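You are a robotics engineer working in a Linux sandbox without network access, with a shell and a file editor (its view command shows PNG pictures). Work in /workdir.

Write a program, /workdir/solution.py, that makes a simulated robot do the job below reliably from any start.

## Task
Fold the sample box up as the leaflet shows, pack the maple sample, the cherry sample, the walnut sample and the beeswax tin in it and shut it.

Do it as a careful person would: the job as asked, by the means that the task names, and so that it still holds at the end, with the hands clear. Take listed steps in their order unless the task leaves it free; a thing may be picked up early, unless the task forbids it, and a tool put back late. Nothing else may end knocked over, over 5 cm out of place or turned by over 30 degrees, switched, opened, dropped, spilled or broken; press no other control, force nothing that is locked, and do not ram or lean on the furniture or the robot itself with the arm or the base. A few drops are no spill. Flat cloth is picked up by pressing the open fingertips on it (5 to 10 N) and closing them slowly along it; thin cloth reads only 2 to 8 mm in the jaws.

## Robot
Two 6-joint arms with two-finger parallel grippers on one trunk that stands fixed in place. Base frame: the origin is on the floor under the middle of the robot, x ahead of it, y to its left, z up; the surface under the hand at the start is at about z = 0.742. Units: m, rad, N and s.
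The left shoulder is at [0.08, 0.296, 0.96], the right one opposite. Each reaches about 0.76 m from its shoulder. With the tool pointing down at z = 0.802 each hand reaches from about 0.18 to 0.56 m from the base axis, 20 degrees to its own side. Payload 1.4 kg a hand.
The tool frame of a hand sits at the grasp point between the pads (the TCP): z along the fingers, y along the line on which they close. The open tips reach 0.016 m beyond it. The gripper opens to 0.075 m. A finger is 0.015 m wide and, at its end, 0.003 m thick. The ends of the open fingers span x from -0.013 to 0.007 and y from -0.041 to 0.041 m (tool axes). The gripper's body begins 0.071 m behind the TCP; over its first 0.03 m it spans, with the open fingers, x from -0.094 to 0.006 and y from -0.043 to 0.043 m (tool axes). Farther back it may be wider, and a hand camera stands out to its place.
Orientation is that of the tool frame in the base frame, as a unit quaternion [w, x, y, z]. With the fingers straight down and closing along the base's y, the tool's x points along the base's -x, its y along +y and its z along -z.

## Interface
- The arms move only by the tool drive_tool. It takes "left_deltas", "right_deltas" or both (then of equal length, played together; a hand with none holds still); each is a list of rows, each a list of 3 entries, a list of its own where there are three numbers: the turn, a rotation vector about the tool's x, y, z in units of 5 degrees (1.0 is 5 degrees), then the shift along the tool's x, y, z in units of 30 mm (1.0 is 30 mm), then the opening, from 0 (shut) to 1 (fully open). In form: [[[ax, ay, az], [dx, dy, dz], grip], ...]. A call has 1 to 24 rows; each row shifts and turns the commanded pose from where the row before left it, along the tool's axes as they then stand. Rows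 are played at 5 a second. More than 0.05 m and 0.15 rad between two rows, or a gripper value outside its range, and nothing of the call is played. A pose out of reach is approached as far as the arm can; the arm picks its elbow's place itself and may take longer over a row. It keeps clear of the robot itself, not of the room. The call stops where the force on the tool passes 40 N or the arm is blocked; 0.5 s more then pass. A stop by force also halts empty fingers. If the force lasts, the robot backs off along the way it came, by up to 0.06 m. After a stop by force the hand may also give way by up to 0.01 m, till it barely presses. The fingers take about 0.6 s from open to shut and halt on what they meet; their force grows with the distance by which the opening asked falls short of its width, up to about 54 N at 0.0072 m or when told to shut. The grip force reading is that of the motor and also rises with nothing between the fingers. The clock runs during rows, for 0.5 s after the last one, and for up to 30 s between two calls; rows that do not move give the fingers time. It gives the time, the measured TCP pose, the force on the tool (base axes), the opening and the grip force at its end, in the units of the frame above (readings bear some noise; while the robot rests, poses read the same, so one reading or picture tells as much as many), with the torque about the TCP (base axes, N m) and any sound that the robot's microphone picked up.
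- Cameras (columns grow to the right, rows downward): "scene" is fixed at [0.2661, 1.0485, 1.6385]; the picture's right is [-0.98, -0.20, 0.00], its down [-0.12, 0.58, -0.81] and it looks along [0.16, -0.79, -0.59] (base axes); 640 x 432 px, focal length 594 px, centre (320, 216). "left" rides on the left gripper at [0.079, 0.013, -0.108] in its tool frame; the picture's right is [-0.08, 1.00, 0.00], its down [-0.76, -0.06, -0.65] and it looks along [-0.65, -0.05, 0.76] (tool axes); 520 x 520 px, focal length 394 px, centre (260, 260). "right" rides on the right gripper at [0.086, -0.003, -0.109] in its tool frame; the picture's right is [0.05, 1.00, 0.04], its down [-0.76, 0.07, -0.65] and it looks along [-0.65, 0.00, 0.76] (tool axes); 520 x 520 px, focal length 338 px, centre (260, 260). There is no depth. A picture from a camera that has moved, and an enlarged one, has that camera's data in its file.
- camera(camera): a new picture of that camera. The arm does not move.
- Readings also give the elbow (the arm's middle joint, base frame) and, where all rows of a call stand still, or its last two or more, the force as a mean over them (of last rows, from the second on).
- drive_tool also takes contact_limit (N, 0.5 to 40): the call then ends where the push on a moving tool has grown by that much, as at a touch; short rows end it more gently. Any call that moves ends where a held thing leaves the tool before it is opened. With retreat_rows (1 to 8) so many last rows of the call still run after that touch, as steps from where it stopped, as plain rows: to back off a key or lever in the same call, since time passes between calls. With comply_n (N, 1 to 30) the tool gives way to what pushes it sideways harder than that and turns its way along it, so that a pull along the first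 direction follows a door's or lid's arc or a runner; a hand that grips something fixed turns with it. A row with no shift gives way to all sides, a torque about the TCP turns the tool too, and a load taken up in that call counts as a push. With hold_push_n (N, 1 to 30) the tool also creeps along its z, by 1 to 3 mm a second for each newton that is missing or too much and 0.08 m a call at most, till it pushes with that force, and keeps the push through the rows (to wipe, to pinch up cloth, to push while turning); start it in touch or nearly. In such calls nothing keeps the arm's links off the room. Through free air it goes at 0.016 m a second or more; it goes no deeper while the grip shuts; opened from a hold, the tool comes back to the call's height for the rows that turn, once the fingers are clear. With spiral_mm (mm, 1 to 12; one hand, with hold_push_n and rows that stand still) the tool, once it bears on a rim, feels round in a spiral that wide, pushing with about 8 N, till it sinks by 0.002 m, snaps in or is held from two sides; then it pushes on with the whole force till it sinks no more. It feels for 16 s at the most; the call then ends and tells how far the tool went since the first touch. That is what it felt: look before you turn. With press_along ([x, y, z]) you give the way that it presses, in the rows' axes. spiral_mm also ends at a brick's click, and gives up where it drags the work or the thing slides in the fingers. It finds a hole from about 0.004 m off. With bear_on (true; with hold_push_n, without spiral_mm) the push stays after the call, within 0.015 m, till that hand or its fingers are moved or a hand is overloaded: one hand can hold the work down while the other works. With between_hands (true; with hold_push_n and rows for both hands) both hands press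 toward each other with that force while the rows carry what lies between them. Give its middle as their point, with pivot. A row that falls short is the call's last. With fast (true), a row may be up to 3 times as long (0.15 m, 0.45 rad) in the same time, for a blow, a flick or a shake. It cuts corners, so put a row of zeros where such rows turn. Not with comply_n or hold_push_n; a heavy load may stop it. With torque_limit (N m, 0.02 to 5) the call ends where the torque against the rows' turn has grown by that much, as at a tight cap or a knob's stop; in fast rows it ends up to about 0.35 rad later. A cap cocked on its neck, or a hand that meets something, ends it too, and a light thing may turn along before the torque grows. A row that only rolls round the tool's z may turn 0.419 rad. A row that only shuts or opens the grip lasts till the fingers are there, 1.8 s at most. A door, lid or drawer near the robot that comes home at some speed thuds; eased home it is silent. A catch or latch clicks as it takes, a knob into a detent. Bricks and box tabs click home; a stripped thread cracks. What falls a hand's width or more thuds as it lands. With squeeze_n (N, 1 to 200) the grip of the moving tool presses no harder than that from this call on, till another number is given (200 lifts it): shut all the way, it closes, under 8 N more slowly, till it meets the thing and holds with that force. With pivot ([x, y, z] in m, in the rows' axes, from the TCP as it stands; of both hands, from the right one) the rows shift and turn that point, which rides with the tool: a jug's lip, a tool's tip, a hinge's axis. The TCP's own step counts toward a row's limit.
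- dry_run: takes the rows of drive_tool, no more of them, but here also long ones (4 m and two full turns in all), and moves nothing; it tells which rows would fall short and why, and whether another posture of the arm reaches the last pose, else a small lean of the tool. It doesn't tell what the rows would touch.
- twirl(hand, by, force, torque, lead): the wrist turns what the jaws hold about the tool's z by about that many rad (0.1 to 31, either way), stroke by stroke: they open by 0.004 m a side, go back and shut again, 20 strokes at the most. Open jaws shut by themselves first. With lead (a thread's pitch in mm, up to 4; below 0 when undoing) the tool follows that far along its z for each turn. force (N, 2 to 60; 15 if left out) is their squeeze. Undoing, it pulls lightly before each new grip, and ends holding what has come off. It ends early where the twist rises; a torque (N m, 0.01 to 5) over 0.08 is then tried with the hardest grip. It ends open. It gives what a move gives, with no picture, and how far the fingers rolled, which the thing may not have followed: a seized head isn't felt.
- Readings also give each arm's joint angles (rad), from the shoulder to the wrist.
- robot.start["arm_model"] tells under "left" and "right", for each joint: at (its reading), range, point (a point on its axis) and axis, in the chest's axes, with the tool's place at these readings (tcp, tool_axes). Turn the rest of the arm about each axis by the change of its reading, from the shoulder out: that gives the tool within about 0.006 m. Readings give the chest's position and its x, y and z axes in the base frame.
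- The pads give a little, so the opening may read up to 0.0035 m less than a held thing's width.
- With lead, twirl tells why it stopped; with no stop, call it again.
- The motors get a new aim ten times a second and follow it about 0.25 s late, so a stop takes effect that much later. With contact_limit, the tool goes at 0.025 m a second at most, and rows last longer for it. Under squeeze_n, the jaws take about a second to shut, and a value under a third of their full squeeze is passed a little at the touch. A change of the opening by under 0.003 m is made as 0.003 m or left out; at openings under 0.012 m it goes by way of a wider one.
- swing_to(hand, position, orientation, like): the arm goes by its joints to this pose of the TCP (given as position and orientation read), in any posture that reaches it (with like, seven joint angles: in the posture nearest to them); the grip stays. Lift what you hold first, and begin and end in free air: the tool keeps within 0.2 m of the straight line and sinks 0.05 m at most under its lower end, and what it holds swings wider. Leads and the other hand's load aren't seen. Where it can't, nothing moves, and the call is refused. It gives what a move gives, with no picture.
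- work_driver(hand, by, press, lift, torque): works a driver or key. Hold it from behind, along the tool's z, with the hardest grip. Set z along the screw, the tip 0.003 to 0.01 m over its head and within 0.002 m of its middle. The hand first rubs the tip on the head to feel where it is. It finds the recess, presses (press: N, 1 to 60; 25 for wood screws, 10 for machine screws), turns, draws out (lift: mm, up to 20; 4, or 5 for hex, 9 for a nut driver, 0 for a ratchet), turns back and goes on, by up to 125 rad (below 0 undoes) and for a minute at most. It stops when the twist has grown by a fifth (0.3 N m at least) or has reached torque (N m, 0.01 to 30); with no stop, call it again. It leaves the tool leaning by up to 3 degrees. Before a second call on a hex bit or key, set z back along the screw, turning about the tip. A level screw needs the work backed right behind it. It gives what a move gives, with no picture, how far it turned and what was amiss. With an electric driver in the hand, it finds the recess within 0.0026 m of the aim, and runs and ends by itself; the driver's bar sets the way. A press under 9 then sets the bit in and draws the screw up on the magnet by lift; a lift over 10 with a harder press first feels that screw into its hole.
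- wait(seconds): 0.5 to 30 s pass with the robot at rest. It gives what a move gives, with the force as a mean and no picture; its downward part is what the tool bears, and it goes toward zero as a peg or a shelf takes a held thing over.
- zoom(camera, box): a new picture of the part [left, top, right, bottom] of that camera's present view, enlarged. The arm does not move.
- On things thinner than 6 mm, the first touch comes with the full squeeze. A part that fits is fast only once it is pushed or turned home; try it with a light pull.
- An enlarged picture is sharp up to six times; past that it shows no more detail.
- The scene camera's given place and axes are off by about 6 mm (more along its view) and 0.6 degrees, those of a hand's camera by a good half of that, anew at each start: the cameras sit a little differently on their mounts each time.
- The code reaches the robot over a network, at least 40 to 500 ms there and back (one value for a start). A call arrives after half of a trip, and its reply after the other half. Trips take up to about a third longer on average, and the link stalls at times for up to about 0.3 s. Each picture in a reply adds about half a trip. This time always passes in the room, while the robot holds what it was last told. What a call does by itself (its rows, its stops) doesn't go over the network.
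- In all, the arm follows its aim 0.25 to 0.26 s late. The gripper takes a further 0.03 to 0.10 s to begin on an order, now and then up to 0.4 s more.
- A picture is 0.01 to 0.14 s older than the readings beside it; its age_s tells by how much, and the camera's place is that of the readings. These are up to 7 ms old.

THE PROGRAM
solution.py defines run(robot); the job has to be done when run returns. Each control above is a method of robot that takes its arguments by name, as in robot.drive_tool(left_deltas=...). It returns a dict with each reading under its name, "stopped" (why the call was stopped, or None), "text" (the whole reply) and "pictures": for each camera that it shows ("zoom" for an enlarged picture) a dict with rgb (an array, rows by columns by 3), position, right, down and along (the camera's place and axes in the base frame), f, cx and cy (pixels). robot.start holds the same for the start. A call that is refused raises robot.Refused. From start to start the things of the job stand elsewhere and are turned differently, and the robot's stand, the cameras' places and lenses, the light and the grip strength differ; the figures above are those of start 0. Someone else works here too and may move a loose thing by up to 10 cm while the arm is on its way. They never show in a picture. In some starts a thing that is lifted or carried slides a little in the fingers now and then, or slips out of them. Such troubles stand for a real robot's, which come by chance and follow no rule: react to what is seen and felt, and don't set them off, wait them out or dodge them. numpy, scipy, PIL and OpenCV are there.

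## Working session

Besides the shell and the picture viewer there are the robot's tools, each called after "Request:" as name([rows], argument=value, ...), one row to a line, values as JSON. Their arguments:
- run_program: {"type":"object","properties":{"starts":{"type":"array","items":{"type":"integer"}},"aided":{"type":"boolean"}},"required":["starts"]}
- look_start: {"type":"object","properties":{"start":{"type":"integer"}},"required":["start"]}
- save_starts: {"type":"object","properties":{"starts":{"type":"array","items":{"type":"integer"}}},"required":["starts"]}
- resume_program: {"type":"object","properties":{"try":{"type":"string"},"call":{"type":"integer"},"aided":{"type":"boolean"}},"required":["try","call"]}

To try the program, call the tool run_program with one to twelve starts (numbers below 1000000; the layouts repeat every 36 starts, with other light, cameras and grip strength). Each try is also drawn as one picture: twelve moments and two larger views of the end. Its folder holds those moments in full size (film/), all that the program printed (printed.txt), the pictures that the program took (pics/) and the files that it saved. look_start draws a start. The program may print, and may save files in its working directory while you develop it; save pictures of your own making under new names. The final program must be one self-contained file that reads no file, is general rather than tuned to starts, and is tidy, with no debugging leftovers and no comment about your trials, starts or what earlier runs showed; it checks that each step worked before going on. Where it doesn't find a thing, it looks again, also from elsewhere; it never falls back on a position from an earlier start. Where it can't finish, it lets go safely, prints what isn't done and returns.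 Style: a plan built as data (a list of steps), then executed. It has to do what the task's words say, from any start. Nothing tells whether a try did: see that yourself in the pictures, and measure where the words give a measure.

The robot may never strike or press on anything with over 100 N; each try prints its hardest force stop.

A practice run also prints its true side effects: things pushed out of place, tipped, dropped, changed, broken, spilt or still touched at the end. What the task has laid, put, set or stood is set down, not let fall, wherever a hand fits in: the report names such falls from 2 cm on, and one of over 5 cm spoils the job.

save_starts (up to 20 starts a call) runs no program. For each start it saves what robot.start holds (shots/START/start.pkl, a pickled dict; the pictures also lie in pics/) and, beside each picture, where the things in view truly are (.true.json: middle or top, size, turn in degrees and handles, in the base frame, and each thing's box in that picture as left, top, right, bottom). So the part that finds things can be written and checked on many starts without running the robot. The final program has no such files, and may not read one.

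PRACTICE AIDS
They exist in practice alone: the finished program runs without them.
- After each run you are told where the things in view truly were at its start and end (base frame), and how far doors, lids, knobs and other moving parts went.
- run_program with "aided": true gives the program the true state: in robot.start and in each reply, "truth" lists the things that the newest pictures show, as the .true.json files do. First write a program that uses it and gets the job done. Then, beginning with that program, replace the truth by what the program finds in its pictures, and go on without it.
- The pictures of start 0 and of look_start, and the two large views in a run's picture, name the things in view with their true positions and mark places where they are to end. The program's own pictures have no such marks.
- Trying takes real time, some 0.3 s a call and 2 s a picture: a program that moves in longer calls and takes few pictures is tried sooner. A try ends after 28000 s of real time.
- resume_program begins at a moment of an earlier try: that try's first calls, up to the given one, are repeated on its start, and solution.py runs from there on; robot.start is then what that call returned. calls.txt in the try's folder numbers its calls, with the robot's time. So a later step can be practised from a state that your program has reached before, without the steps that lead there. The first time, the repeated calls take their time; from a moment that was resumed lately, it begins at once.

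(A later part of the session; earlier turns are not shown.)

```bash
cd /workdir && cat src/job.py src/dev.py src/head.py; cat exp/full.py; cat tools/allplans.py tools/lib.py
```

```text
# ---------------------------------------------------------------- moving and looking

TIP = vec(-0.001, 0, 0.0165)
USUAL_POSTURE = vec(0.5, 0.5, 1.4, 1, 1.57, 0)
PARKED = vec(-0.3, -0.7, 2.2, 1.2, 1.57, 0)
OVERVIEW = [vec(1.2, -0.4, 1.8, 1.3, 2.1, -1.8), vec(0.8, -0.4, 1.4, 1.3, 1.4, -1.7), vec(0.4, 0.1, 1.0, 1.3, 1.9, -1.9),
            vec(0.3, -0.1, 1.4, 1.4, 2.2, -1.9), vec(-0.2, -0.5, 1.9, 1.3, 2.2, -1.7)]


def tip_at(R, point, tip=TIP):
    return pose(R, point - R @ tip)


def lowest(R):
    """The part of the shut fingertips that meets a level surface first."""
    return TIP - vec(0.005, 0.003, 0) * np.tanh(15 * R[2, :3])


def raised(T, height):
    return pose(None, height * EZ) @ T


def withdrawn(T, height=0.055):
    """A hand's pose, raised along what stands between its jaws."""
    return pose(None, height * unit(EZ - T[:3, 1] * T[2, 1])) @ T


def borne_out(tally, names):
    """The share of these panels' edges that was found where it was looked for."""
    return np.divide(*sum((tally[name] for name in names), vec(3, 3)))


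class Option:
    """A way for a hand to do something: what speaks against it, the poses that it passes, and any detail."""

    def __init__(self, cost, poses, detail=None):
        self.cost, self.poses, self.detail = cost, poses, detail
        self.postures = self.balls = None

    def __lt__(self, other):
        return self.cost < other.cost


class Bench:
    """What is known of the workplace, and how the arms get about in it."""

    def __init__(self, robot):
        self.rig = Rig(robot)
        self.table = 0.742
        self.tabletop = Block(np.eye(4), (0.6, -0.5, 0), (1, 0.4, 1.1))
        self.carton, self.unsure = None, {}
        self.items, self.packed, self.carried, self.grasp = {}, set(), None, None
        self.clasping = {}
        self.setbacks, self.random = 0, np.random.default_rng(2)

    def low_things(self, but=()):
        """The table and what lies on it, but for some panels or items."""
        return ([floor(self.table)] + (self.carton.blocks(but=but) if self.carton else [])
                + [item.block() for name, item in self.items.items() if name not in (*but, *self.packed, self.carried)])

    def travel(self, hand, q, extra=()):
        arm = self.rig.arms[hand]
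        self.rig.anchor(hand)
        if np.abs(arm.aim - q).max() < 1e-3:
            return
        obstacles = TRUNK + [self.tabletop] + self.low_things() + [Balls(self.rig.balls(other_hand(hand)))] + list(extra)
        way = find_way(arm, q, self.rig.gap(hand), obstacles)
        if way is None:
            raise Failure(f"the {hand} arm finds no free way")
        self.rig.swing(hand, way)

    def park(self, hand):
        self.let_go(hand)
        self.travel(hand, PARKED)

    def postures(self, hand, poses):
        """Motor angles for a series of poses; None if one is out of reach."""
        arm, found = self.rig.arms[hand], [USUAL_POSTURE]
        for T in poses:
            if np.linalg.norm(apply(T, (-0.044, 0, -0.166)) - arm.chain.points[0] - 0.04 * EZ) > 0.62:
                return None
            q, miss = arm.solve(T, found[-1])
            if miss > 5e-4:
                return None
            found.append(q)
        return found[1:]

    def feasible(self, hand, options, gap=0.0, but=(), avoid=(), fingers=6, still=99, press=0, pressing=1, also=()):
        """Yields the options that are in reach and leave room, the best first, with their postures and the space they take."""
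        arm, options, ready = self.rig.arms[hand], list(options), []
        high, low = TRUNK + [self.tabletop], self.low_things(but) + list(also)
        for option in options:
            option.cost += self.random.uniform(0, 12 * self.setbacks)
        for option in sorted(options):
            while ready and ready[0].cost <= option.cost:
                yield heapq.heappop(ready)
            option.postures, spaces, room = self.postures(hand, option.poses), [], 1.0
            for k, q in enumerate(option.postures or ()):
                spaces.append(arm_balls(arm, q, gap))
                room = min(room, np.min((q - arm.chain.low) / SAFE_FROM_LOW), np.min((arm.chain.high - q) / SAFE_FROM_HIGH),
                           *((thing.clearance(spaces[k]) - 0.008) / 0.025 for thing in high),
                           *((thing.clearance(spaces[k]) - 0.012) / 0.04 for thing in avoid),
                           *(thing.clearance(spaces[k][fingers:]) / 0.012 for thing in (low if k < still else low[:1])))
            if spaces and room > 0 and press:
                spaces.append(arm_balls(arm, arm.beyond(option.postures[pressing], Goal(option.poses[pressing], -press * EZ, TIP).load), gap))
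                room = min(room, *((thing.clearance(spaces[-1]) - 0.008) / 0.025 for thing in [*TRUNK, *avoid]))
            if spaces and room > 0:
                option.cost += 40 * (1 - room) + 70 * max(0, 1.1 - min(q[2] for q in option.postures))
                option.balls = np.vstack(spaces)
                option.room = room #D
                heapq.heappush(ready, option)
        yield from sorted(ready)

    def choose(self, hand, options, *limits, **more):
        for option in self.feasible(hand, options, *limits, **more):
            tell(self, hand, option) #D
            return option
        raise Failure(f"the {hand} hand has no room")

    def team(self, workers, holders):
        """The best pair of a working and a holding hand's options that keep clear of each other."""
        workers, best = list(itertools.islice(workers, 30)), (np.inf, None)
        for holder in holders if workers else ():
            if holder.cost + workers[0].cost >= best[0]:
                break
            for worker in itertools.takewhile(lambda worker: holder.cost + worker.cost < best[0], workers):
                room = min(1, (Balls(worker.balls).clearance(holder.balls) - 0.008) / 0.025)
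                if room > 0:
                    best = min(best, (holder.cost + worker.cost + 40 * (1 - room), (worker, holder)))
        if best[1] is None:
            raise Failure("the hands have no room to work together")
        tell(self, 'work', best[1][0]); tell(self, 'hold', best[1][1], 'apart %.0f total %.0f' % (1000 * Balls(best[1][0].balls).clearance(best[1][1].balls), best[0])) #D
        return best[1]

    def leanings(self, hand, point, most=50):
        """(Cost, orientation) of a hand that points down at a place."""
        home = unit((self.rig.arms[hand].chain.points[0] - point) * (1, 1, 0))
        for lean in range(0, most + 1, 10):
            for aside in (0, -30, 30, -60, 60, -90, 90) if lean else (0,):
                tilt = turn(np.cross(EZ, turn(EZ, aside) @ home), lean)
                for roll in (0, -45, 45, -90, 90):
                    yield lean ** 2 / 30 + abs(aside) / 30 + abs(roll) / 30, tilt @ tool_axes(-EZ, turn(EZ, roll) @ home)

    def approach(self, hand, option, gap, joining=False):
        """Takes a hand to the first pose of an option. Unless it joins the other hand, that one makes way if it must."""
        self.set_gap(hand, gap)
        if not joining and Balls(option.balls).clearance(self.rig.balls(other_hand(hand))) < 0.03:
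            self.park(other_hand(hand))
        self.travel(hand, option.postures[0])

    def hold(self, hand, spots, workers, force=24, also=()):
        """Presses the box to the table at one of the spots (cost, nearer, lidward). Gives the other hand's option that suits it."""
        options = [Option(cost + more, [tip_at(R, self.carton.at(*spot, up), lowest(R)) for up in (30, 1.5, 70)])
                   for cost, *spot in spots if self.tabletop.room(self.carton.at(*spot, 0)[None]) > 0.004
                   for more, R in self.leanings(hand, self.carton.at(*spot, 0), 40)]
        worker, holder = self.team(workers, self.feasible(hand, options, press=force, also=also))
        self.approach(hand, holder, 0)
        T = self.recheck(hand) @ holder.poses[1]
        self.rig.move({hand: [Goal(raised(T, 0.006)), Goal(raised(T, -0.001), rows=2), Goal(T, -force * EZ, lowest(T))]}, speed=0.06)
        return worker

    def clasps(self, handles):
        """(Cost, pose) of a hand that has a wall between its jaws; handles gives the spots for each wall."""
        carton = self.carton
        for wall, spots in handles.items():
            panel = carton.panels[wall]
            along = carton.place[:3, :3] @ panel.axis
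            slope = carton.frames({wall: np.interp(carton.angles[wall], (40, 75, 180), (52, 75, 180)) - 90})[wall] @ inverse(carton.place)
            for (cost, *spot), side, lean in itertools.product(spots, (1, -1), range(-50, 51, 10)):
                R = turn(np.cross(EZ, along), lean) @ tool_axes(-EZ, side * along)
                yield cost + lean ** 2 / 40, slope @ tip_at(R, carton.at(*spot, 1000 * panel.length - 23))

    def clasp(self, hand, option, force=8, squeeze=25):
        """Takes a wall between the jaws and holds the box down by it."""
        T = self.recheck(hand) @ option.poses[1]
        self.clasping[hand] = T
        self.rig.move({hand: [Goal(withdrawn(T, 0.035)), Goal(T), Goal(T, opening=0), Goal(T, rows=5), Goal(T, -force * EZ, TIP)]},
                      speed=0.06, squeeze_n=squeeze)
        return T

    def hold_by(self, hand, handles, workers):
        """Holds the box by a wall. Gives the other hand's option that suits it."""
        options = [Option(cost, [withdrawn(T), T]) for cost, T in self.clasps(handles)]
        worker, holder = self.team(workers, self.feasible(hand, options, 0.03, but=self.carton.carried_by(*handles), press=8))
        self.approach(hand, holder, 0.034)
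        self.clasp(hand, holder)
        return worker

    def let_go(self, hand, height=0.06):
        """Lifts a hand that presses on the box or clasps it."""
        if hand in self.clasping:
            T = self.rig.tool(hand)
            self.rig.move({hand: [Goal(T, opening=0.034), Goal(T, rows=4), Goal(withdrawn(T, height))]}, squeeze_n=200)
            del self.clasping[hand]
        elif self.rig.arms[hand].load.any():
            T = self.rig.aim(hand)
            self.rig.move({hand: [Goal(T), Goal(raised(T, 0.01), rows=2), Goal(raised(T, height))]})

    def free_hands(self):
        for hand in HANDS:
            self.let_go(hand)

    def settle(self, hand, goal, within=0.0012):
        """Brings a hand that has come to rest near a goal closer to it."""
        for _ in range(3):
            lag = goal.pose[:3, 3] - self.rig.tool(hand)[:3, 3]
            if np.linalg.norm(lag) < within:
                break
            further = copy.copy(goal)
            further.pose = pose(None, np.clip(0.8 * lag, -0.006, 0.006)) @ self.rig.aim(hand)
            self.rig.move({hand: further})

    def set_gap(self, hand, gap):
        if abs(self.rig.arms[hand].grip * 0.075 - gap) > 1e-4:
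            self.rig.move({hand: Goal(self.rig.aim(hand), opening=gap)}, rest=2, squeeze_n=200)

    def viewpoint(self, hand, point, toward):
        """Takes a hand to where its camera looks down on a point, from about the given side."""
        arm, options = self.rig.arms[hand], []
        sight = arm.mount[:3, :3] @ unit((0, -0.17, 1))
        for aside in range(-150, 181, 30):
            for lean in (-20, 0, 20):
                for sideways in (0, -20, 20):
                    R = tool_axes(-EZ, turn(EZ, aside) @ toward) @ turn(EY, -lean) @ turn(EX, sideways)
                    for distance in (0.33, 0.39):
                        T = tip_at(R, point, arm.mount[:3, 3] + distance * sight)
                        options.append(Option(abs(aside) / 4 + (lean + 20) / 5 + abs(sideways) / 10 + 30 * distance, [T]))
        avoid = [Balls(self.rig.balls(other_hand(hand))), floor(self.table + 0.02)]
        self.travel(hand, self.choose(hand, options, self.rig.gap(hand), fingers=0, avoid=avoid).postures[0])

    def watch(self, *hands, reach=0.015):
        """Finds the box and the creases in doubt anew, with these hands' cameras and the scene camera."""
        carton, corners = self.carton, self.carton.corners()
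        for hand in hands:
            self.rig.anchor(hand)
        views = [*map(self.rig.look, hands), self.rig.look_scene(np.vstack([corners, corners + 0.05 * EZ]))]
        halfway = {name: np.mean(span) for name, span in self.unsure.items()}
        for reach in [reach] + [wider for wider in (0.048, 0.12) if wider > reach]:
            best, found = 0.52, None
            for guess in ({}, halfway)[:1 + bool(halfway)]:
                trial, looks = copy.copy(carton), [*map(copy.copy, views)]
                trial.angles = {**carton.angles, **guess}
                tally = trial.track(looks, self.unsure, reach)
                report(self, looks, (copy.deepcopy(carton), [view.place for view in views]), self.unsure, reach, tally, trial) #D
                strain = max(np.linalg.norm(np.cross(*(apply(inverse(eye.place), trial.place[:3, 3]) for eye in (view, look))))
                             / np.linalg.norm((view.place - trial.place)[:3, 3]) for view, look in zip(views, looks))
                if (strain < 0.008 and sum(tally.values())[0] > 40 and borne_out(tally, tally) > best
                        and borne_out(tally, carton.carried_by(*self.unsure)) > 0.43):
                    best, found = borne_out(tally, tally), (trial, looks)
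                if best > 0.68:
                    break
            if found:
                carton.place, carton.angles, self.unsure = found[0].place, found[0].angles, {}
                return found[1]
        raise Failure("the box isn't seen where it should be")

    def inspect(self, hand, reach=0.03):
        """Takes both hands off the box and finds it anew from above. Gives the hand's view."""
        self.free_hands()
        self.park(other_hand(hand))
        middle = self.carton.corners().mean(axis=0)
        self.viewpoint(hand, middle, self.rig.arms[hand].chain.points[0] - middle)
        return self.watch(hand, reach=reach)[0]

    def recheck(self, *hands):
        """Makes sure that the box is still about where the hands were sent. Gives the way that it has moved."""
        before = self.carton.place
        self.watch(*hands, reach=0.006)
        if np.linalg.norm(difference(before, self.carton.place) * (1, 1, 0, 0, 0, 0.15)) > 0.02:
            raise Failure("the box has been moved")
        return self.carton.place @ inverse(before)


import copy, pickle, time, os, traceback
np.set_printoptions(precision=1,suppress=True,linewidth=200)
class Spy:
    """Logs every call."""
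    def __init__(s,robot):
        s.robot=robot; s.start=robot.start; s.Refused=robot.Refused; s.log=[]; s.n=0; s.tag=''; s.last=robot.start; s.truth={}; s.job=None
    def __getattr__(s,name):
        f=getattr(s.robot,name)
        def call(**kw):
            s.n+=1
            r=f(**kw)
            if 'clock' in r:
                if r.get('truth'): s.truth={t['name'].replace('sample box ',''):t for t in r['truth']}
< truncated 50 characters >move',box=angles(s),n=s.n,tag=s.tag,grip={h:a.grip for h,a in s.job.rig.arms.items()} if s.job else None,load={h:a.load for h,a in s.job.rig.arms.items()} if s.job else None,sent={h:a.sent.copy() for h,a in s.job.rig.arms.items()} if s.job else None,aim={h:a.aim.copy() for h,a in s.job.rig.arms.items()} if s.job else None,r={k:v for k,v in r.items() if k not in('pictures','truth')}))
                extra=[l for l in r['text'].split('\n') if not l.startswith(('left_','right_','clock','chest','left joints','right joints','stops so far'))]
                if extra: print('   [%d]'%s.n,' | '.join(extra)[:300])
            for k,p in (r.get('pictures') or {}).items():
                if r.get('truth'): s.truth={t['name'].replace('sample box ',''):t for t in r['truth']}
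                s.log.append(dict(kind='pic',n=s.n,cam=kw.get('camera',k),tag=s.tag,pic=p,truth=s.truth,r={k:v for k,v in s.last.items() if k not in('pictures','truth')}))
            return r
        return call
def angles(spy):
    T=spy.truth; b=T.get('sample box')
    return ' '.join('%s=%g'%(''.join(w[0] for w in n.split()) if n!='lid' else 'lid',t['now']) for n,t in sorted(T.items()) if 'now' in t and abs(t['now'])>1.5)+(' box %s %s tilt %s'%(b['centre'],b['yaw'],b['tilt']) if b else '')
def checkpoint(job,name):
    spy=job.rig.robot; job.rig.robot=None
    pickle.dump((job,spy.n,spy.start),open('ck_%s.pkl'%name,'wb')); job.rig.robot=spy
    print('CHECKPOINT',name,'call',spy.n,'clock',spy.last['clock'])
def restore(spy,path,later=None):
    import glob
    job,n,start=pickle.load(open(glob.glob('/workdir/runs/'+path.replace('/','*/ck_')+'.pkl')[0],'rb'))
    [a.__dict__.update(chain=Chain(start,h)) for h,a in job.rig.arms.items()]; job.rig.robot=spy; job.rig.reply=spy.start if 'clock' in spy.start else job.rig.reply; spy.last=job.rig.reply; spy.start=start; spy.n=n; spy.job=job
    for k,v in Job(type('R',(),dict(start=start))).__dict__.items(): job.__dict__.setdefault(k,v)
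    for a in job.rig.arms.values(): a.__dict__.setdefault('adrift',False)
    if isinstance(job.clasping,set): job.clasping={h:job.rig.aim(h) for h in job.clasping}
    if job.carton: job.carton.panels=Carton(job.carton.place).panels
    if job.carton and job.carton.locked: job.carton.angles.update({'wall top':84,'inner wall':95.5,'near side':89.5,'far side':89.5}); job.carton.locked|={'near side','far side'}
    if later:
        r,n=later.split(':'); spy.n=int(n); e=[e for e in pickle.load(open(glob.glob('/workdir/runs/'+r+'*/log.pkl')[0],'rb'))['log'] if e['kind']=='move' and e['n']<=int(n)][-1]
        job.rig.reply=spy.last=e['r']
        for h,a in job.rig.arms.items(): a.sent=e['sent'][h]; a.aim=e['aim'][h]; a.grip=e.get('grip',{}).get(h,min(1,e['r'][h+'_finger_gap']/.075)); a.load=e.get('load',{}).get(h,np.zeros(6))
    return job
def run(robot):
    spy=Spy(robot)
    try: main(spy)
    except (Exception,Abort): traceback.print_exc(file=_sys.stdout)
    finally:
        pickle.dump(dict(start=spy.start,log=spy.log),open('log.pkl','wb'))
        print(' '*2400)


def tname(c,n):
    n=n.replace('near','right' if c.near>0 else 'left').replace('far','left' if c.near>0 else 'right')
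    return n.replace('wing','lid wing').replace('flap','lid flap')
def short(n): return ''.join(w[0] for w in n.split()) if ' ' in n and 'wing' not in n else n.replace('ear ','').replace('ar ','')
def report(job,views,before,unsure,reach,tally,c):
    spy=job.rig.robot; T={}
    for e in [e for e in spy.log if e['kind']=='pic'][-len(views):]: T.update(e['truth'])
    spy.log.append(dict(kind='watch',n=spy.n,before=before,after=copy.deepcopy(c),places=[v.place for v in views],hidden=[np.packbits(v.hidden) for v in views],unsure=unsure,reach=reach,truth=T))
    out=[]
    for n,a in c.angles.items():
        t=T.get(tname(c,n),{}).get('now')
        if n in (unsure or {}) or (t is not None and abs(t-a)>3): out.append('%s=%.0f(%s)[%d/%d]'%(short(n),a,t,*tally[n]))
    d=difference(before[0].place,c.place); b=T.get('sample box')
    print('  [%d] watch'%spy.n,' '.join(out),'fit %d/%d'%tuple(sum(tally.values())),'moved',(d[:2]*1000).round(),'%.1f'%np.degrees(d[5]),*(('err',((c.place[:3,3]-b['centre'])*1000).round(),'tilt',b['tilt']) if b else ()))
def peek(job,cam='scene',tag=''):
    spy=job.rig.robot; spy.tag=tag
    if cam=='scene': c=job.carton.corners(); job.rig.look_scene(np.vstack([c,c+0.05*EZ]))
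    else: spy.camera(camera=cam)
    spy.tag=''; print(f'  [{spy.n}] {tag}:',angles(spy))
def mm(job,p): return (apply(inverse(job.carton.place),p)*1000*(job.carton.near,1,1)).round(1)
def dirn(job,f): return (job.carton.place[:3,:3].T@f*(job.carton.near,1,1)).round(1)
def s1(job,h,tip=None,tag=''):
    rig=job.rig; tip=TIP if tip is None else tip
    print('   ',tag,h[0],'aim',mm(job,apply(rig.aim(h),tip)),'is',mm(job,apply(rig.tool(h),tip)),'F',dirn(job,rig.reply[h+'_force']),'push',dirn(job,rig.push(h,tip)),'g%.1f'%(rig.gap(h)*1000))
def s2(job,h,tag):
    rig=job.rig; print('    ',tag,mm(job,apply(rig.tool(h),TIP)),'g%.1f'%(rig.gap(h)*1000),'gf',rig.reply[h+'_gripper_force'],dirn(job,rig.push(h,TIP)),re.sub(r'[lr]be=\S+ | box.*','',angles(rig.robot)))
def true_angle(job,n): return job.rig.robot.truth.get(tname(job.carton,n),{}).get('now')
class Abort(BaseException): pass
DEV=dict(step=0,move=0,t=0,troubles=0,most=5)
def dev_before(job,action,args):
    DEV['t']=time.time(); DEV['n']=job.rig.robot.n; print('MOVE %d.%d'%(DEV['step'],DEV['move']),action.__name__,*[a for a in args if isinstance(a,str)],'call',job.rig.robot.n)
def dev_after(job):
    if job.rig.robot.n>DEV['n']: checkpoint(job,'m%d.%d'%(DEV['step'],DEV['move'])); print('   DONE (%.0f s)'%(time.time()-DEV['t']),angles(job.rig.robot))
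    DEV['move']+=1
def dev_trouble(job):
    if not isinstance(_sys.exc_info()[1],Failure): traceback.print_exc(file=_sys.stdout); DEV['troubles']+=2
    tb=traceback.extract_tb(_sys.exc_info()[2]); print('   TROUBLE at call',job.rig.robot.n,'>'.join(f.name for f in tb[1:]),angles(job.rig.robot))
    if job.carton: peek(job,tag='trouble')
    for h in HANDS: peek(job,h,'trouble')
    checkpoint(job,'t%d.%d'%(DEV['step'],DEV['move'])); DEV['move']+=1; DEV['troubles']+=1
    if DEV['troubles']>=DEV['most']: raise Abort
def steps(job,first,last=None,skip=0):
    for k,(words,*moves) in list(enumerate(PLAN))[first:last]:
        DEV.update(step=k,move=skip); print('STEP',k,words)
        if not job.carry_out(words,moves[skip:]): print('GAVE UP'); return
        skip=0
    if last is None: job.carry_out('away',[(Job.back_off,)]); print('ALL DONE',angles(job.rig.robot))
def tell(job,what,o,more=''):
    T=o.poses[min(1,len(o.poses)-1)]; f=lambda v:'('+' '.join('%.0f'%x for x in v)+')'
    if job.carton: print('   %s cost %.0f room %.2f at %s lean %.0f z %s q %s q3>%.0f %s'%(what,o.cost,o.room,f(mm(job,apply(T,TIP))),np.degrees(np.arccos(min(1,-T[2,2]))),f(dirn(job,T[:3,2]*100)[:2]),f(np.degrees(o.postures[0])),np.degrees(min(q[2] for q in o.postures)),more),o.detail if isinstance(o.detail,(int,float)) else '')
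def items_truth(job):
    T=job.rig.robot.truth
    if 'sample box' not in T: return
    b=T['sample box']; B=pose(turn(EZ,b['yaw']),b['centre'])
    print('    items',[(n[:3],*(apply(inverse(B),T[n]['centre'])*1000*(job.carton.near,1,1)).round().astype(int).tolist(),round((T[n]['yaw']-b['yaw']+90)%180-90)) for n in job.items if n in T],'want',[job.carton.measure(job.berth(n)[:3,3])[:2].round().astype(int).tolist() for n in job.items])
import sys as _sys
class _M:
    def __init__(s,g): s.__dict__=g
__name__='sol'; _sys.modules['sol']=_M(globals())
def main(spy):
    job=spy.job=Job(spy); steps(job,0)
# allplans.py "checkpoints" "edges" N [regex]: plans each move offline at its station with random offsets
exec(open('/workdir/tools/plans.py').read().replace("if _name=='__main__'","if 0"))
import io,contextlib
AFTER={'prise near side':{'near side':22},'fold near side':{'near side':84,'near front ear':-25,'near back ear':-25},'lever far side':{'far side':17},
'fold far side':{'far side':90,'far front ear':-37,'far back ear':-37,'near side':80},'twist far front ear':{'far front ear':32,'near side':88},'twist near front ear':{'near front ear':32},'nip far front ear':{'far front ear':90},'nip near front ear':{'near front ear':90},'lever wall top':{'wall top':18},
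'roll_front':dict(zip((*ROLLED,'far front ear','near front ear','near side','far side'),(89.5,81,98.5,*[89.5]*4))),'nip far back ear':{'far back ear':90},'nip near back ear':{'near back ear':90},
'lever flap':{'flap':17},'lever near wing':{'near wing':17},'lever far wing':{'far wing':17},'raise_back':{'back wall':39,'lid':5},'lay_back':{'back wall':3,'lid':0},'fold near wing':{'near wing':92},'fold far wing':{'far wing':92},'fold flap':{'flap':47},'hoist back wall':{'back wall':18,'lid':3},'tuck_flap':{'back wall':88,'lid':90,'flap':88}}
def main(cks,edges,N,rx=''):
  R=np.random.default_rng(0); res={}
  for ck in cks:
    for edge in edges:
      j=offline(ck); j.park=j.set_gap=lambda *a:None; j.lies_at=lambda *a:False; station='first'; c=j.carton
      if edge:
        x=GROUND[...,0]; j.tabletop.from_rim=np.maximum(x-edge,0); j.tabletop.from_leaflet=np.maximum(edge+.42-x,0)
      else: edge=round(.4-j.tabletop.from_rim[tuple(cells(np.array([[.4,0]])).T)][0],2)
      for words,*moves in PLAN[4:]:
        for a,*args in moves:
          key=' '.join([a.__name__]+[x for x in args if isinstance(x,str) and x not in('front','lid') or a==Job.haul and isinstance(x,str)])
          if a==Job.slide: continue
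          if re.search(rx,key) and not (a==Job.haul and args[0]==station):
            for k in range(N):
              w=.015 if station=='first' else .02; d=R.uniform(-1,1,3)*(w*.7,w*.7,4*w*.8)*(k>0); c.place=j.workplace(station)@pose(None,(0,.07,0))@pose(rot(EZ*d[2]),(d[0],d[1],0))@pose(None,(0,-.07,0))
              o=io.StringIO()
              with contextlib.redirect_stdout(o): t=attempt(j,a,*args)
              o=o.getvalue(); cost=re.findall(r'total (\d+)',o) or re.findall(r'cost (\d+)',o)
              res.setdefault(key,[]).append((ck[9:11],edge,None if 'FAIL' in o else int(cost[-1]) if cost else -1,t))
          if key in res and re.search(rx,key): print(key,res[key][-N:],file=open('/tmp/progress','a'))
          if a==Job.haul: station=args[0]
          c.angles.update(AFTER.get(key,{}))
          if key=='roll_front': c.locked={*ROLLED}
  for key,v in res.items():
    g={}
    for s,e,cst,t in v: g.setdefault((s,e),[]).append(cst)
    print('%-22s'%key,' | '.join('%s'%('X'*x.count(None)+str(max([y for y in x if y is not None],default=''))) for x in g.values()),' tmax %.0f'%max(x[3] for x in v))
  print(list(g))
main(*[eval(a) for a in sys.argv[1:]])
import pickle,glob,json,time,sys
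_name=__name__; exec(open('/workdir/src/head.py').read())
_src=''.join(open(f'/workdir/src/{_f}').read() for _f in open('/workdir/src/ORDER').read().split()); open('/tmp/all.py','w').write(_src); exec(compile(_src,'/tmp/all.py','exec'))
sys.modules['sol']=sys.modules['__main__']
np.set_printoptions(precision=2,suppress=True,linewidth=200)
def truth_of(s):
    T={}
    for c in ['scene','left','right']:
        for t in json.load(open(f'/workdir/shots/{s}/pics/000_{c}.true.json'))['things']: T[t['name']]=t
    return T
class Fake:
    def __init__(s,start): s.start=start
def start_of(s): return pickle.load(open(f'/workdir/shots/{s}/start.pkl','rb'))
class Kinematic:
    """Stand-in robot: perfect tracking, no pictures."""
    Refused=RuntimeError
    def __init__(s,start,last=None):
        s.start=start; s.r=dict(last or start); s.ch={h:Chain(start,h) for h in HANDS}; s.T={h:read_pose(s.r,h) for h in HANDS}; s.q={h:read_joints(s.r,h) for h in HANDS}; s.trace=[]
    def drive_tool(s,**kw):
        r=dict(s.r); n=0
        for h in HANDS:
            for a,d,g in kw.get(h+'_deltas',[]):
                a=np.radians(5)*np.array(a); d=0.03*np.array(d); assert np.linalg.norm(a)<=0.15 and np.linalg.norm(d)<=0.05,(a,d)
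                s.T[h]=s.T[h]@pose(rot(a),d); s.q[h],e=s.ch[h].solve(s.T[h],s.q[h]); r[h+'_finger_gap']=g*0.075
                n=len(kw[h+'_deltas'])
            r[h+'_position']=s.T[h][:3,3]; r[h+'_orientation']=np.roll(Rotation.from_matrix(s.T[h][:3,:3]).as_quat(),1); r[h+'_joint angles']=np.insert(s.q[h],2,0); r[h+'_mean force']=[0,0,0]
        r['clock']+=n*0.2+0.8; s.r=r; return r
from PIL import Image, ImageDraw
def tname(c,n):
    n=n.replace('near','right' if c.near>0 else 'left').replace('far','left' if c.near>0 else 'right')
    return n.replace('wing','lid wing').replace('flap','lid flap')
def overlay(c,v,sc=1.0,txt=''):
    im=Image.fromarray(v.rgb.astype(np.uint8)); im=im.resize((int(im.width*sc),int(im.height*sc)),Image.LANCZOS); d=ImageDraw.Draw(im)
    e=c.edges(v,c.frames(),c.panels)
    for p,s in zip((e[2]+.5)*sc-.5,e[5]): d.rectangle([p[0]-.5,p[1]-.5,p[0]+.6,p[1]+.6],fill=(0,255,0) if s else (0,255,255))
    d.text((3,3),txt,fill='yellow'); return im
def montage(ims,cols,path='/tmp/m.png'):
    w=max(i.width for i in ims);h=max(i.height for i in ims); M=Image.new('RGB',(w*cols,h*((len(ims)+cols-1)//cols)))
    for k,i in enumerate(ims): M.paste(i,((k%cols)*w,(k//cols)*h))
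    M.save(path)
import copy
def rundir(r): return sorted(glob.glob('/workdir/runs/%s*'%('' if r=='last' else r)),key=lambda p:int(p.split('/')[-1].split('_')[0]))[-1]
def load_log(r): return pickle.load(open(rundir(r)+'/log.pkl','rb'))['log']
def load_job(p): r,n=p.split('/'); j,n,st=pickle.load(open(rundir(r)+'/ck_%s.pkl'%n,'rb')); [a.__dict__.update(chain=Chain(st,h)) for h,a in j.rig.arms.items()]; j.rig.robot=Fake(st); j.__dict__.update({**Job(Fake(st)).__dict__,**j.__dict__}); j.carton and j.carton.__dict__.update(panels=Carton(j.carton.place).panels); return j
def mm(job,p): return (apply(inverse(job.carton.place),p)*1000*(job.carton.near,1,1)).round(1)
def dirn(job,f): return (job.carton.place[:3,:3].T@f*(job.carton.near,1,1)).round(1)
def explain(job,hand,poses,gap=0.0,but=(),avoid=(),fingers=6):
    arm=job.rig.arms[hand]; ps=job.postures(hand,poses)
    if ps is None: return 'out of reach'
    B=[arm_balls(arm,q,gap) for q in ps]; names=['table']+[n for n in job.carton.panels if n not in but]+list(job.items)
    low={n:min(t.clearance(b[fingers:]) for b in B) for n,t in zip(names,job.low_things(but))}; n=min(low,key=low.get)
    return 'lim %.1f high %.0f avoid %.0f low %s %.0f q3 %.0f'%(min(min(np.min((q-arm.chain.low)/SAFE_FROM_LOW),np.min((arm.chain.high-q)/SAFE_FROM_HIGH)) for q in ps),1000*min(t.clearance(b) for t in TRUNK+job.leaflet for b in B),1000*min([t.clearance(b) for t in avoid for b in B]+[1]),n,1000*low[n],np.degrees(min(q[2] for q in ps)))
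def view_of(job,e):
    """The View of a logged hand picture."""
    rig=job.rig; rig.reply=e['r']; h=e['cam']
    for a in rig.arms.values(): a.load=np.zeros(6); a.held=np.zeros((0,4))
    rig.robot.camera=lambda camera: dict(pictures={h:e['pic']})
    return rig.look(h)
```

```bash
cd /workdir && cat src/survey.py src/shut.py; cat tools/plans.py
```

```text
    # ------------------------------------------------------------ learning the arms' errors and the table

    def overview(self, hands, jitter=0.0):
        """Pictures of the whole table from high above."""
        views = []
        for hand in hands:
            self.set_gap(hand, 0.075)
            for q in OVERVIEW:
                self.travel(hand, q + jitter * vec(-1, 0, 0, 0, -0.5, 2))
                views.append(self.rig.look(hand))
            self.park(hand)
        return views + [self.rig.look_scene(GROUND[30:190:10, 25:380:10].reshape(-1, 3) + self.table * EZ)]

    def find_blank(self, views):
        """The rough pose of the flat blank; learns the cameras' tints from it."""
        blank, _ = match_blank(views, self.table, (0.45, 0), 0.3, range(0, 360, 4))
        around = GROUND[cv2.dilate(cells_within(apply(blank, outline_samples()[0])), disc(0.12)) > 0] + self.table * EZ
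        for camera in self.rig.tints:
            own = [view for view in views if view.camera == camera]
            for view in own:
                view.balance(USUAL_TINT)
            warmth = np.concatenate([sample(view.warmth, view.pixels(around))[view.shows(view.pixels(around))] for view in own])
            if len(warmth) > 2000 and np.ptp(np.percentile(warmth, (15, 80))) > 0.15:
                self.rig.tints[camera] = np.percentile(warmth, (15, 80))
            for view in own:
                view.balance(self.rig.tints[camera])
        ways_round = [blank, blank @ about(vec(0, 0.06, 0), turn(EZ, 180))]
        return max(ways_round, key=lambda guess: sum(match_near(view, guess)[1] for view in views))

    def survey_postures(self, hand, blank, count):
        """Postures, as unlike each other and the earlier ones as may be, from which a hand sees much of the blank."""
        arm, random = self.rig.arms[hand], np.random.default_rng(1)
        points, other = apply(blank, outline_samples()[0]), Balls(self.rig.balls(other_hand(hand)))
        view = View(self.rig.robot.start["pictures"][hand], hand)
        view.hide_solids(gripper_solids(0), 6, arm.mount)
        found = []
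        for _ in range(12000):
            q = random.uniform((-0.5, -0.2, 0.35, -0.2, 0.7, -1.9), (1.4, 1.45, 2.4, 1.5, 2.4, 1.9))
            T = arm.chain.forward(q)
            if not 0.08 < T[2, 3] - self.table < 0.18 or np.linalg.norm(T[:2, 3] - points.mean(axis=0)[:2]) > 0.28:
                continue
            seen = points[view.shows(view.pixels(points, T @ arm.mount))]
            if len(seen) > 170 and np.linalg.svd(seen - seen.mean(axis=0), compute_uv=False)[1] > 0.07 * len(seen) ** 0.5:
                balls = arm_balls(arm, q, 0)
                if (min(thing.clearance(balls) for thing in TRUNK) > 0.01
                        and min(thing.clearance(balls) for thing in self.low_things()[:1] + [self.tabletop, other]) > 0.06):
                    found.append(q)
        earlier = [arm.aim] + [view.joints for view, *_ in self.survey.sightings if view.camera == hand]
        rest, order = [], [arm.aim]
        for _ in range(min(count, len(found))):
            rest.append(found[np.argmax(cdist(found, earlier + rest, w=vec(3, 3, 2, 2, 3, 0.5)).min(axis=1))])
        while rest:
            order.append(rest.pop(np.argmin(cdist(rest, order[-1:]))))
        print('candidates', len(found)) #D
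        return order[1:]

    def sight(self, views):
        """Adds pictures of the flat blank to the survey."""
        for view in views:
            blank = self.survey.blanks[-1]
            found = fit_blank(view, match_near(view, blank)[0])
            if found:
                d = difference(blank, view.place @ found[0]); print(view.camera[0], (d[:3]*1000).round(), np.degrees(d[3:]), end='; ') #D
                self.survey.add(view, found)
            else: print('no', view.camera[0], end='; ') #D
        self.survey.solve()
        self.table = self.survey.blanks[-1][2, 3] - CARD / 2

    def tour(self, hand, count):
        self.set_gap(hand, 0)
        for q in self.survey_postures(hand, self.survey.blanks[-1], count):
            self.travel(hand, q, [floor(self.table + 0.035)])
            self.sight([self.rig.look(hand)])
        self.park(hand)

    def sight_fingertips(self, hand):
        """Adds to the survey where a hand's camera sees the fingertips, against the blank."""
        arm = self.rig.arms[hand]
        for lidward, height in ((0.05, 0.085), (0.15, 0.085), (0, 0.11), (0.1, 0.11)):
            point = apply(self.survey.blanks[-1], (0, lidward, 0))
            sight = unit(TIP - arm.mount[:3, 3])
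            options = [Option(cost, [tip_at(R, point + R @ sight * height / (R @ sight)[2])])
                       for cost, R in self.leanings(hand, point) if (R @ sight)[2] < -0.4]
            self.travel(hand, self.choose(hand, options, 0.075, avoid=[self.tabletop]).postures[0], [floor(self.table + 0.035)])
            self.set_gap(hand, 0.075)
            opened = self.rig.look(hand)
            self.set_gap(hand, 0)
            shut = self.rig.look(hand)
            tips = find_fingertips(opened, shut, arm.mount)
            if tips is not None:
                self.survey.fingertips[hand] = (opened.without_picture(), opened.gap - shut.gap, tips)
                self.sight([shut])
                return
        raise Failure(f"the {hand} camera doesn't see the fingertips")

    def map_table(self, views):
        for view in views:
            view.place = self.survey.place_of(view)
        self.tabletop = Tabletop(views, self.table, self.survey.blanks[-1])

    def look_around(self):
        """Finds the blank, learns from it where the arms and cameras truly are, and finds the things to pack."""
        views = []
        for hand in sorted(HANDS, key=lambda hand: -abs(self.rig.tool(hand)[1, 3])):
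            self.park(hand)
        for jitter in (0, 0.15, 0.3):
            views += self.overview(HANDS, jitter)
            self.survey = Survey(self.rig, self.find_blank(views))
            self.sight(views)
            if len(self.survey.sightings) > 2:
                break
        else:
            raise Failure("the blank isn't found")
        self.map_table(views)
        for hand in HANDS:
            self.sight_fingertips(hand)
            self.tour(hand, 5)
        self.carton = Carton(self.survey.blanks[-1])
        self.map_table(views)
        for jitter in (0.2, 0.35, None):
            if self.name_items(views):
                return
            if jitter:
                views += self.overview(HANDS, jitter)
        raise Failure("not all things to pack are found")

    def items_in(self, views):
        """The things that these pictures show on the table, the best seen first."""
        found = []
        for view in views:
            view.hide_solids(self.carton.solids(), 2)
            found += spot_items(view, self.table)
        distinct = []
        for item in sorted(found, key=lambda item: -item.quality):
            if self.tabletop.room(item.place[None, :3, 3]) > 0 and all(item.distance(other) > 0.035 for other in distinct):
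                distinct.append(item)
        return distinct

    def name_items(self, views):
        """Tells the things to pack apart, if all of them are seen."""
        found = self.items_in(views)
        samples, tins = ([item for item in found if item.is_round == kind] for kind in (False, True))
        if len(samples) < 3 or not tins:
            return False
        maple = max(samples[:3], key=lambda item: item.colour[1])
        walnut, cherry = sorted((item for item in samples[:3] if item is not maple), key=lambda item: item.colour[0])
        self.items = dict(zip((*SAMPLES, TIN), (maple, cherry, walnut, tins[0])))
        return True

    def recalibrate(self):
        self.survey.blanks.append(self.carton.place)
        for hand in HANDS:
            self.park(hand)
        self.sight([self.rig.look_scene(self.carton.corners())])
        for hand in HANDS:
            self.tour(hand, 7)
        self.carton.place = self.survey.blanks[-1]

    # ------------------------------------------------------------ the back wall and the lid

    def lidding(self, R, wall, lid, share=1.0):
        """The goal for shut fingers that hold back wall and lid at these angles, their tips a little past the free edge."""
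        carton, front = self.carton, self.carton.way(0, -1, 0)
        steep = 180 - self.ajar() + carton.angles["flap"] > 46
        name, lidward, angle = ("lid", 0.2855, wall + lid) if steep else ("flap", 0.328, wall + lid + 25)
        T = carton.frames({"back wall": wall, "lid": lid, "flap": carton.angles["flap"] + 10 * share})[name]
        edge = apply(T, (0, lidward, -CARD / 2))
        depth = min(np.interp(angle, (40, 90), (0.025, 0.032)), 1.1 * ((edge - corner_drop(R))[2] - self.table - 0.005))
        rise = np.interp(wall + lid, (60, 140), (30, -50))
        force = share * np.interp(wall + lid, (20, 60), (2, 1.2)) * (cosd(rise) * front + sind(rise) * EZ)
        corner = TIP + np.sign(R[:, 1] @ front) * 0.003 * EY
        return Goal(tip_at(R, edge + depth * (sind(28) * front - cosd(28) * EZ if angle < 62 else -T[:3, 1]), corner), force, corner)

    def lifting(self, R, stages):
        """The goals for a hand that comes down behind the lid and takes it through those stages that lie ahead."""
        carton = self.carton
        touching = self.lidding(R, carton.angles["back wall"], carton.angles["lid"], 0).pose
        return ([Goal(pose(None, carton.way(0, 0.012 + 0.6 * up, up)) @ touching) for up in (0.055, 0)]
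                + [self.lidding(R, *stage) for stage in stages[:-1] if sum(stage) > 178 - self.ajar()] + [self.lidding(R, *stages[-1])])

    def slanted(self, lidward, lean):
        """(Cost, orientation) of a hand that leans along the box, its fingers pointing toward the lid (1) or the front (-1)."""
        tilt = turn(np.cross(self.carton.way(0, lidward, 0), EZ), lean)
        for side, aside in itertools.product((1, -1), (0, 15, -15, 30, -30)):
            yield abs(aside) / 2, tilt @ tool_axes(-EZ, self.carton.way(side, 0, 0)) @ turn(EY, aside)

    def lifters(self, stages):
        options = [Option(cost, [goal.pose for goal in self.lifting(R, stages)], R) for cost, R in self.slanted(-1, 50)]
        return self.feasible(self.hand("lid"), options, but=self.carton.carried_by("back wall"))

    def raise_back(self, handles, least=30):
        """Folds the back wall up against the ears; let go, it springs about half way back."""
        hand, carton = self.hand("lid"), self.carton
        if carton.angles["back wall"] >= least:
            return
        self.free_hands()
        option = self.hold_by(other_hand(hand), handles, self.lifters(RISING))
        R = option.detail
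        self.approach(hand, option, 0, joining=True)
        self.recheck(hand)
        self.unsure = {"back wall": (10, 92), "lid": (-5, 90)}
        self.rig.move({hand: self.lifting(R, RISING)}, speed=0.06, rest=7)
        s1(self, hand); peek(self, tag='lid') #D
        peek(self, other_hand(hand), 'lid') #D
        eased = [self.lidding(R, *stage) for stage in ((72, 9, 0.5), (52, 3, 0), (30, 0, 0))]
        self.rig.move({hand: eased + [Goal(pose(None, carton.way(0, 0.04, 0.05)) @ eased[-1].pose)]}, speed=0.08, rest=1)
        carton.angles.update({"back wall": 39, "lid": 5})
        self.inspect(other_hand(hand))
        if carton.angles["back wall"] < least:
            raise Failure("the back wall doesn't come up")

    def lay_back(self, handles, most=20):
        """Bends the lid back down to the table, where its wings and its flap can be folded."""
        hand, rig, carton = self.hand("lid"), self.rig, self.carton

        def goal(R, share, off=0.0, force=0.0):
            T = carton.frames({name: share * carton.angles[name] for name in ("back wall", "lid")})["lid"]
            return Goal(tip_at(R, apply(T, (0, 0.165, CARD / 2 + off)), lowest(R)), -force * T[:3, 2], TIP)

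        if 180 - self.ajar() <= most:
            return
        options = [Option(cost, [goal(R, 1, 0.04).pose, goal(R, 1).pose, goal(R, 0).pose], R)
                   for cost, R in self.leanings(hand, carton.at(0, 150, 0), 20)]
        self.free_hands()
        option = self.hold_by(other_hand(hand), handles, self.feasible(hand, options, still=2))
        R = option.detail
        self.approach(hand, option, 0, joining=True)
        self.recheck(hand)
        self.unsure = {"back wall": (0, 50), "lid": (-10, 25)}
        rig.move({hand: [goal(R, 1), *(goal(R, share, force=2.5 - share) for share in (0.75, 0.5, 0.25)), goal(R, 0, force=12)]}, speed=0.06, rest=3)
        s1(self, hand); peek(self, tag='lid') #D
        rig.move({hand: [goal(R, 0), goal(R, 0.5), goal(R, 1, 0.04)]}, speed=0.08)
        carton.angles.update({"back wall": 10, "lid": 0})
        self.inspect(other_hand(hand))
        if 180 - self.ajar() > most:
            raise Failure("the lid doesn't stay down")

    def ajar(self):
        """By how many degrees the lid stands open."""
        return 180 - self.carton.angles["back wall"] - self.carton.angles["lid"]

    def pinning(self, R, ajar, radius, push, press, gap=0.07):
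        """The goal for a hand with one fingertip on the lid, so far from its crease, and the other behind the back wall."""
        carton = self.carton
        point = apply(carton.frames({"back wall": 90, "lid": 90 - ajar})["lid"], (0, 0.1325 + radius, -CARD / 2))
        tip = TIP + np.sign(R[2, 1]) * gap / 2 * EY
        steeper = turn(np.cross(carton.way(0, 1, 0), EZ), 14)
        return Goal(tip_at(steeper @ R, point, tip), carton.way(0, -push, -press), tip, gap)

    def tucking(self, R, lidward, up, push=0.0, press=0.0, nearer=0.0):
        """The goal for the upper corner of shut fingertips that point at the front of the box."""
        corner = TIP + np.sign(R[2, 1]) * 0.003 * EY
        return Goal(tip_at(R, self.carton.at(nearer, lidward, up), corner), self.carton.way(0, push, -press), corner)

    def guide_flap(self, R, S):
        """Bends the hanging flap in by its edge, a little harder each time, till the other hand can press it down behind the front wall."""
        hand, holder, rig, carton, push = self.hand("front"), self.hand("lid"), self.rig, self.carton, 3.5

        def work(*stages):
            """Gives how far in the guiding fingers have got, and how high the pressing one still is."""
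            goals = {hand: [], holder: []}
            for (nearer, lidward, up), force, ajar, press in stages:
                goals[hand].append(self.tucking(R, lidward, up, force, 0, nearer))
                goals[holder].append(self.pinning(S, ajar, 0.055 / cosd(ajar), max(force, 1.5), press))
            rig.move(goals, speed=0.03, rest=1)
            s1(self, hand, goals[hand][-1].point, '%.1f' % push); s1(self, holder, goals[holder][-1].point); peek(self, hand, 'lid') #D
            guide, presser = (carton.measure(apply(rig.tool(side), way[-1].point)) for side, way in goals.items())
            return guide[1], presser[2]

        work(((0, -116, 68), 0, 24, 3.2), ((0, -100, 68), 0.5, 24, 3.2), ((0, -85, 67), 2.8, 24, 4))
        while push < 9:
            short = -71.5 - work(((0, -70, 66), push, 24, 4.5))[0]
            if short < 0 and work(((0, -69, 59), push, 23, 5), ((15, -69, 58), push, 18, 9), ((40, -69, 58), push, 8, 17))[1] < 62:
                rig.move({hand: [self.tucking(R, -82, 60, 0, 0, 25), self.tucking(R, -116, 90)],
                          holder: self.pinning(S, 0, 0.055, 2, 15)}, speed=0.08)
                return
            push += np.clip(0.3 * short, 0.5, 1.5)
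        raise Failure("the flap doesn't go in")

    def tuck_flap(self):
        """Brings the lid over with one hand; the other steadies the box, then guides the flap in behind the front wall."""
        hand, holder, rig, carton = self.hand("front"), self.hand("lid"), self.rig, self.carton
        stages, steeper = (*RISING, (90, 30), (90, 45)), turn(np.cross(carton.way(0, -1, 0), EZ), 27)
        if self.ajar() < 13:
            return
        self.free_hands()
        options = [Option(cost, [self.tucking(*stage).pose for stage in ((R, -135, 115), (R, -74, 57), (steeper @ R, -69, 58))], R)
                   for cost, R in self.slanted(1, 45)]
        lifter, option = self.team(self.lifters(stages), self.feasible(hand, options, but=ROLLED, still=1))
        R, S = option.detail, lifter.detail
        self.approach(holder, lifter, 0)
        self.approach(hand, option, 0, joining=True)
        self.recheck(*HANDS)
        rig.move({hand: [self.tucking(R, -74, *stage) for stage in ((64,), (56,), (57, 1.5, 10))]}, speed=0.06)
        self.unsure = CLOSING
        rig.move({holder: [*self.lifting(S, stages), self.pinning(S, 43, 0.105, 0.8, 1.6, 0),
                           self.pinning(S, 42, 0.062, 1, 3), self.pinning(S, 33, 0.062, 1.2, 3)]}, speed=0.06)
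        rig.move({hand: [self.tucking(R, -74, 57), self.tucking(R, -84, 62), self.tucking(R, -116, 60), self.tucking(steeper @ R, -116, 68)]}, speed=0.1)
        self.guide_flap(steeper @ R, S)
        carton.angles.update({"back wall": 88, "lid": 90, "flap": 88})
        self.inspect(hand)
        if self.ajar() >= 13:
            raise Failure("the flap doesn't stay behind the front wall")

    def press_lid(self):
        """Presses the lid level with the walls, where the spring of its flap keeps it."""
        hand, carton = self.hand("front"), self.carton
        options = [Option(cost, [tip_at(R, carton.at(0, -50, up), lowest(R)) for up in (110, 52)])
                   for cost, R in self.leanings(hand, carton.at(0, -50, 50), 30)]
        option = self.choose(hand, options, still=1)
        self.approach(hand, option, 0)
        T, self.unsure = self.recheck(hand) @ option.poses[1], CLOSING
        for press in range(2, 17, 2):
            self.rig.move({hand: Goal(T, -press * EZ, TIP)}, speed=0.04, rest=1)
            s1(self, hand, lowest(T), 'pressed') #D
            height = carton.measure(apply(self.rig.tool(hand), lowest(T)))[2]
            if height < 53.5:
                break
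        self.inspect(hand)
        if height > 57 or self.ajar() > 8:
            raise Failure("the lid doesn't stay shut")

    # ------------------------------------------------------------ mishaps

    def back_off(self):
        """Gets both hands clear, whatever they were doing: a lifted box is set down, then the worker leaves, then the holder."""
        rig = self.rig
        for hand, T in self.clasping.items():
            if rig.tool(hand)[2, 3] > T[2, 3] + 0.01:
                with contextlib.suppress(Failure):
                    rig.move({hand: Goal(T)}, speed=0.08, rest=1)
        for hand in sorted(HANDS, key=lambda hand: hand in self.clasping or rig.arms[hand].load[2] < -5):
            try:
                self.leave(hand)
            except Failure:
                self.leave(other_hand(hand))
                self.leave(hand)
        for hand in HANDS:
            with contextlib.suppress(Failure):
                self.park(hand)
        for hand in HANDS:
            self.park(hand)

    def leave(self, hand):
        """Lets go of what a hand touches. A thing that is still held goes back to its place."""
        rig, arm = self.rig, self.rig.arms[hand]
        if len(arm.held) and self.grips(hand, self.carried):
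            place = self.items[self.carried].place
            self.rise(hand)
            self.travel(hand, arm.solve(raised(place @ self.grasp, 0.06), USUAL_POSTURE)[0])
            self.put(hand, place)
        elif len(arm.held):
            T = rig.tool(hand) @ inverse(self.grasp)
            self.items[self.carried].place = pose(tool_axes(EZ, T[:3, 0]), (*T[:2, 3], self.table))
            self.carried, arm.held = None, np.zeros((0, 4))
        wider = min(0.075, rig.gap(hand) + 0.012) if rig.gap(hand) > 0.0005 or hand in self.clasping else 0
        rig.move({hand: [Goal(rig.tool(hand), opening=wider)]}, rest=4, squeeze_n=200)
        self.clasping.pop(hand, None)
        self.rise(hand)

    def rise(self, hand):
        """Draws a hand up and back along its fingers till it is over the box's walls."""
        T = self.rig.aim(hand)
        way = unit(EZ - T[:3, 2])
        for height in (0.13, 0.1, 0.07):
            above = pose(None, way / way[2] * max(0, self.table + height - apply(T, TIP)[2])) @ T
            if self.postures(hand, [above]):
                return self.rig.move({hand: Goal(above)}, speed=0.08)

    def find_box(self):
        try:
            self.inspect(self.hand("front"), 0.048)
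        except Failure:
            self.inspect(self.hand("lid"), 0.048)

    def carry_out(self, words, moves):
        """Does a step of the plan; after a mishap it looks at the box and begins the step anew. Tells whether it worked."""
        for self.setbacks in range(5):
            try:
                if self.setbacks:
                    self.back_off()
                if self.setbacks and self.carton:
                    self.find_box()
                for action, *arguments in moves:
                    dev_before(self, action, arguments) #D
                    action(self, *arguments)
                    dev_after(self) #D
                return True
            except Exception as trouble:
                print(f"Trouble at the step '{words}': {trouble}.")
                dev_trouble(self) #D
        return False
exec(open('/workdir/tools/lib.py').read()); exec('def tell'+open('/workdir/src/dev.py').read().split('def tell')[1].split('\ndef ')[0])
class Stop(Exception): pass
def stop(*a,**k): raise Stop
STATES=[{'near side':88,'near front ear':-20,'near back ear':-20},{'far side':90,'far front ear':-37,'far back ear':-37},{'far front ear':82},{'near front ear':82},dict.fromkeys((*ROLLED,'far front ear','near front ear','near side'),90),{'far back ear':82},{'near back ear':82},{'near wing':97},{'far wing':97},{'flap':72}]
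def staged(k,front,x=0.4,yaw=0):
    job=load_job('076/s3'); job.items={}
    for a in job.rig.arms.values(): a.errors=ERROR_USUAL.copy(); a.adrift=False
    job.carton.place=job.workplace(front); job.carton.place[0,3]=x; job.carton.place=job.carton.place@pose(turn(EZ,yaw))
    for s in STATES[:k]: job.carton.angles.update(s)
    job.approach=job.travel=stop; return job
def attempt(job,action,*args):
    t=time.time()
    try: action(job,*args)
    except Stop: pass
    except Failure as e: print('   FAIL',e)
    return time.time()-t
if _name=='__main__' and len(sys.argv)>1:
  for k in eval(sys.argv[1]):
    words,action,*args=PLAN[k+4]
    for front in eval(sys.argv[2]):
        print(words,front); t=attempt(staged(k,*np.atleast_1d(front)),action,*args)
        if t>8: print('   %.0f s'%t)
def offline(ck):
    job=load_job(ck); job.approach=job.travel=stop; job.free_hands=lambda:None; return job
```

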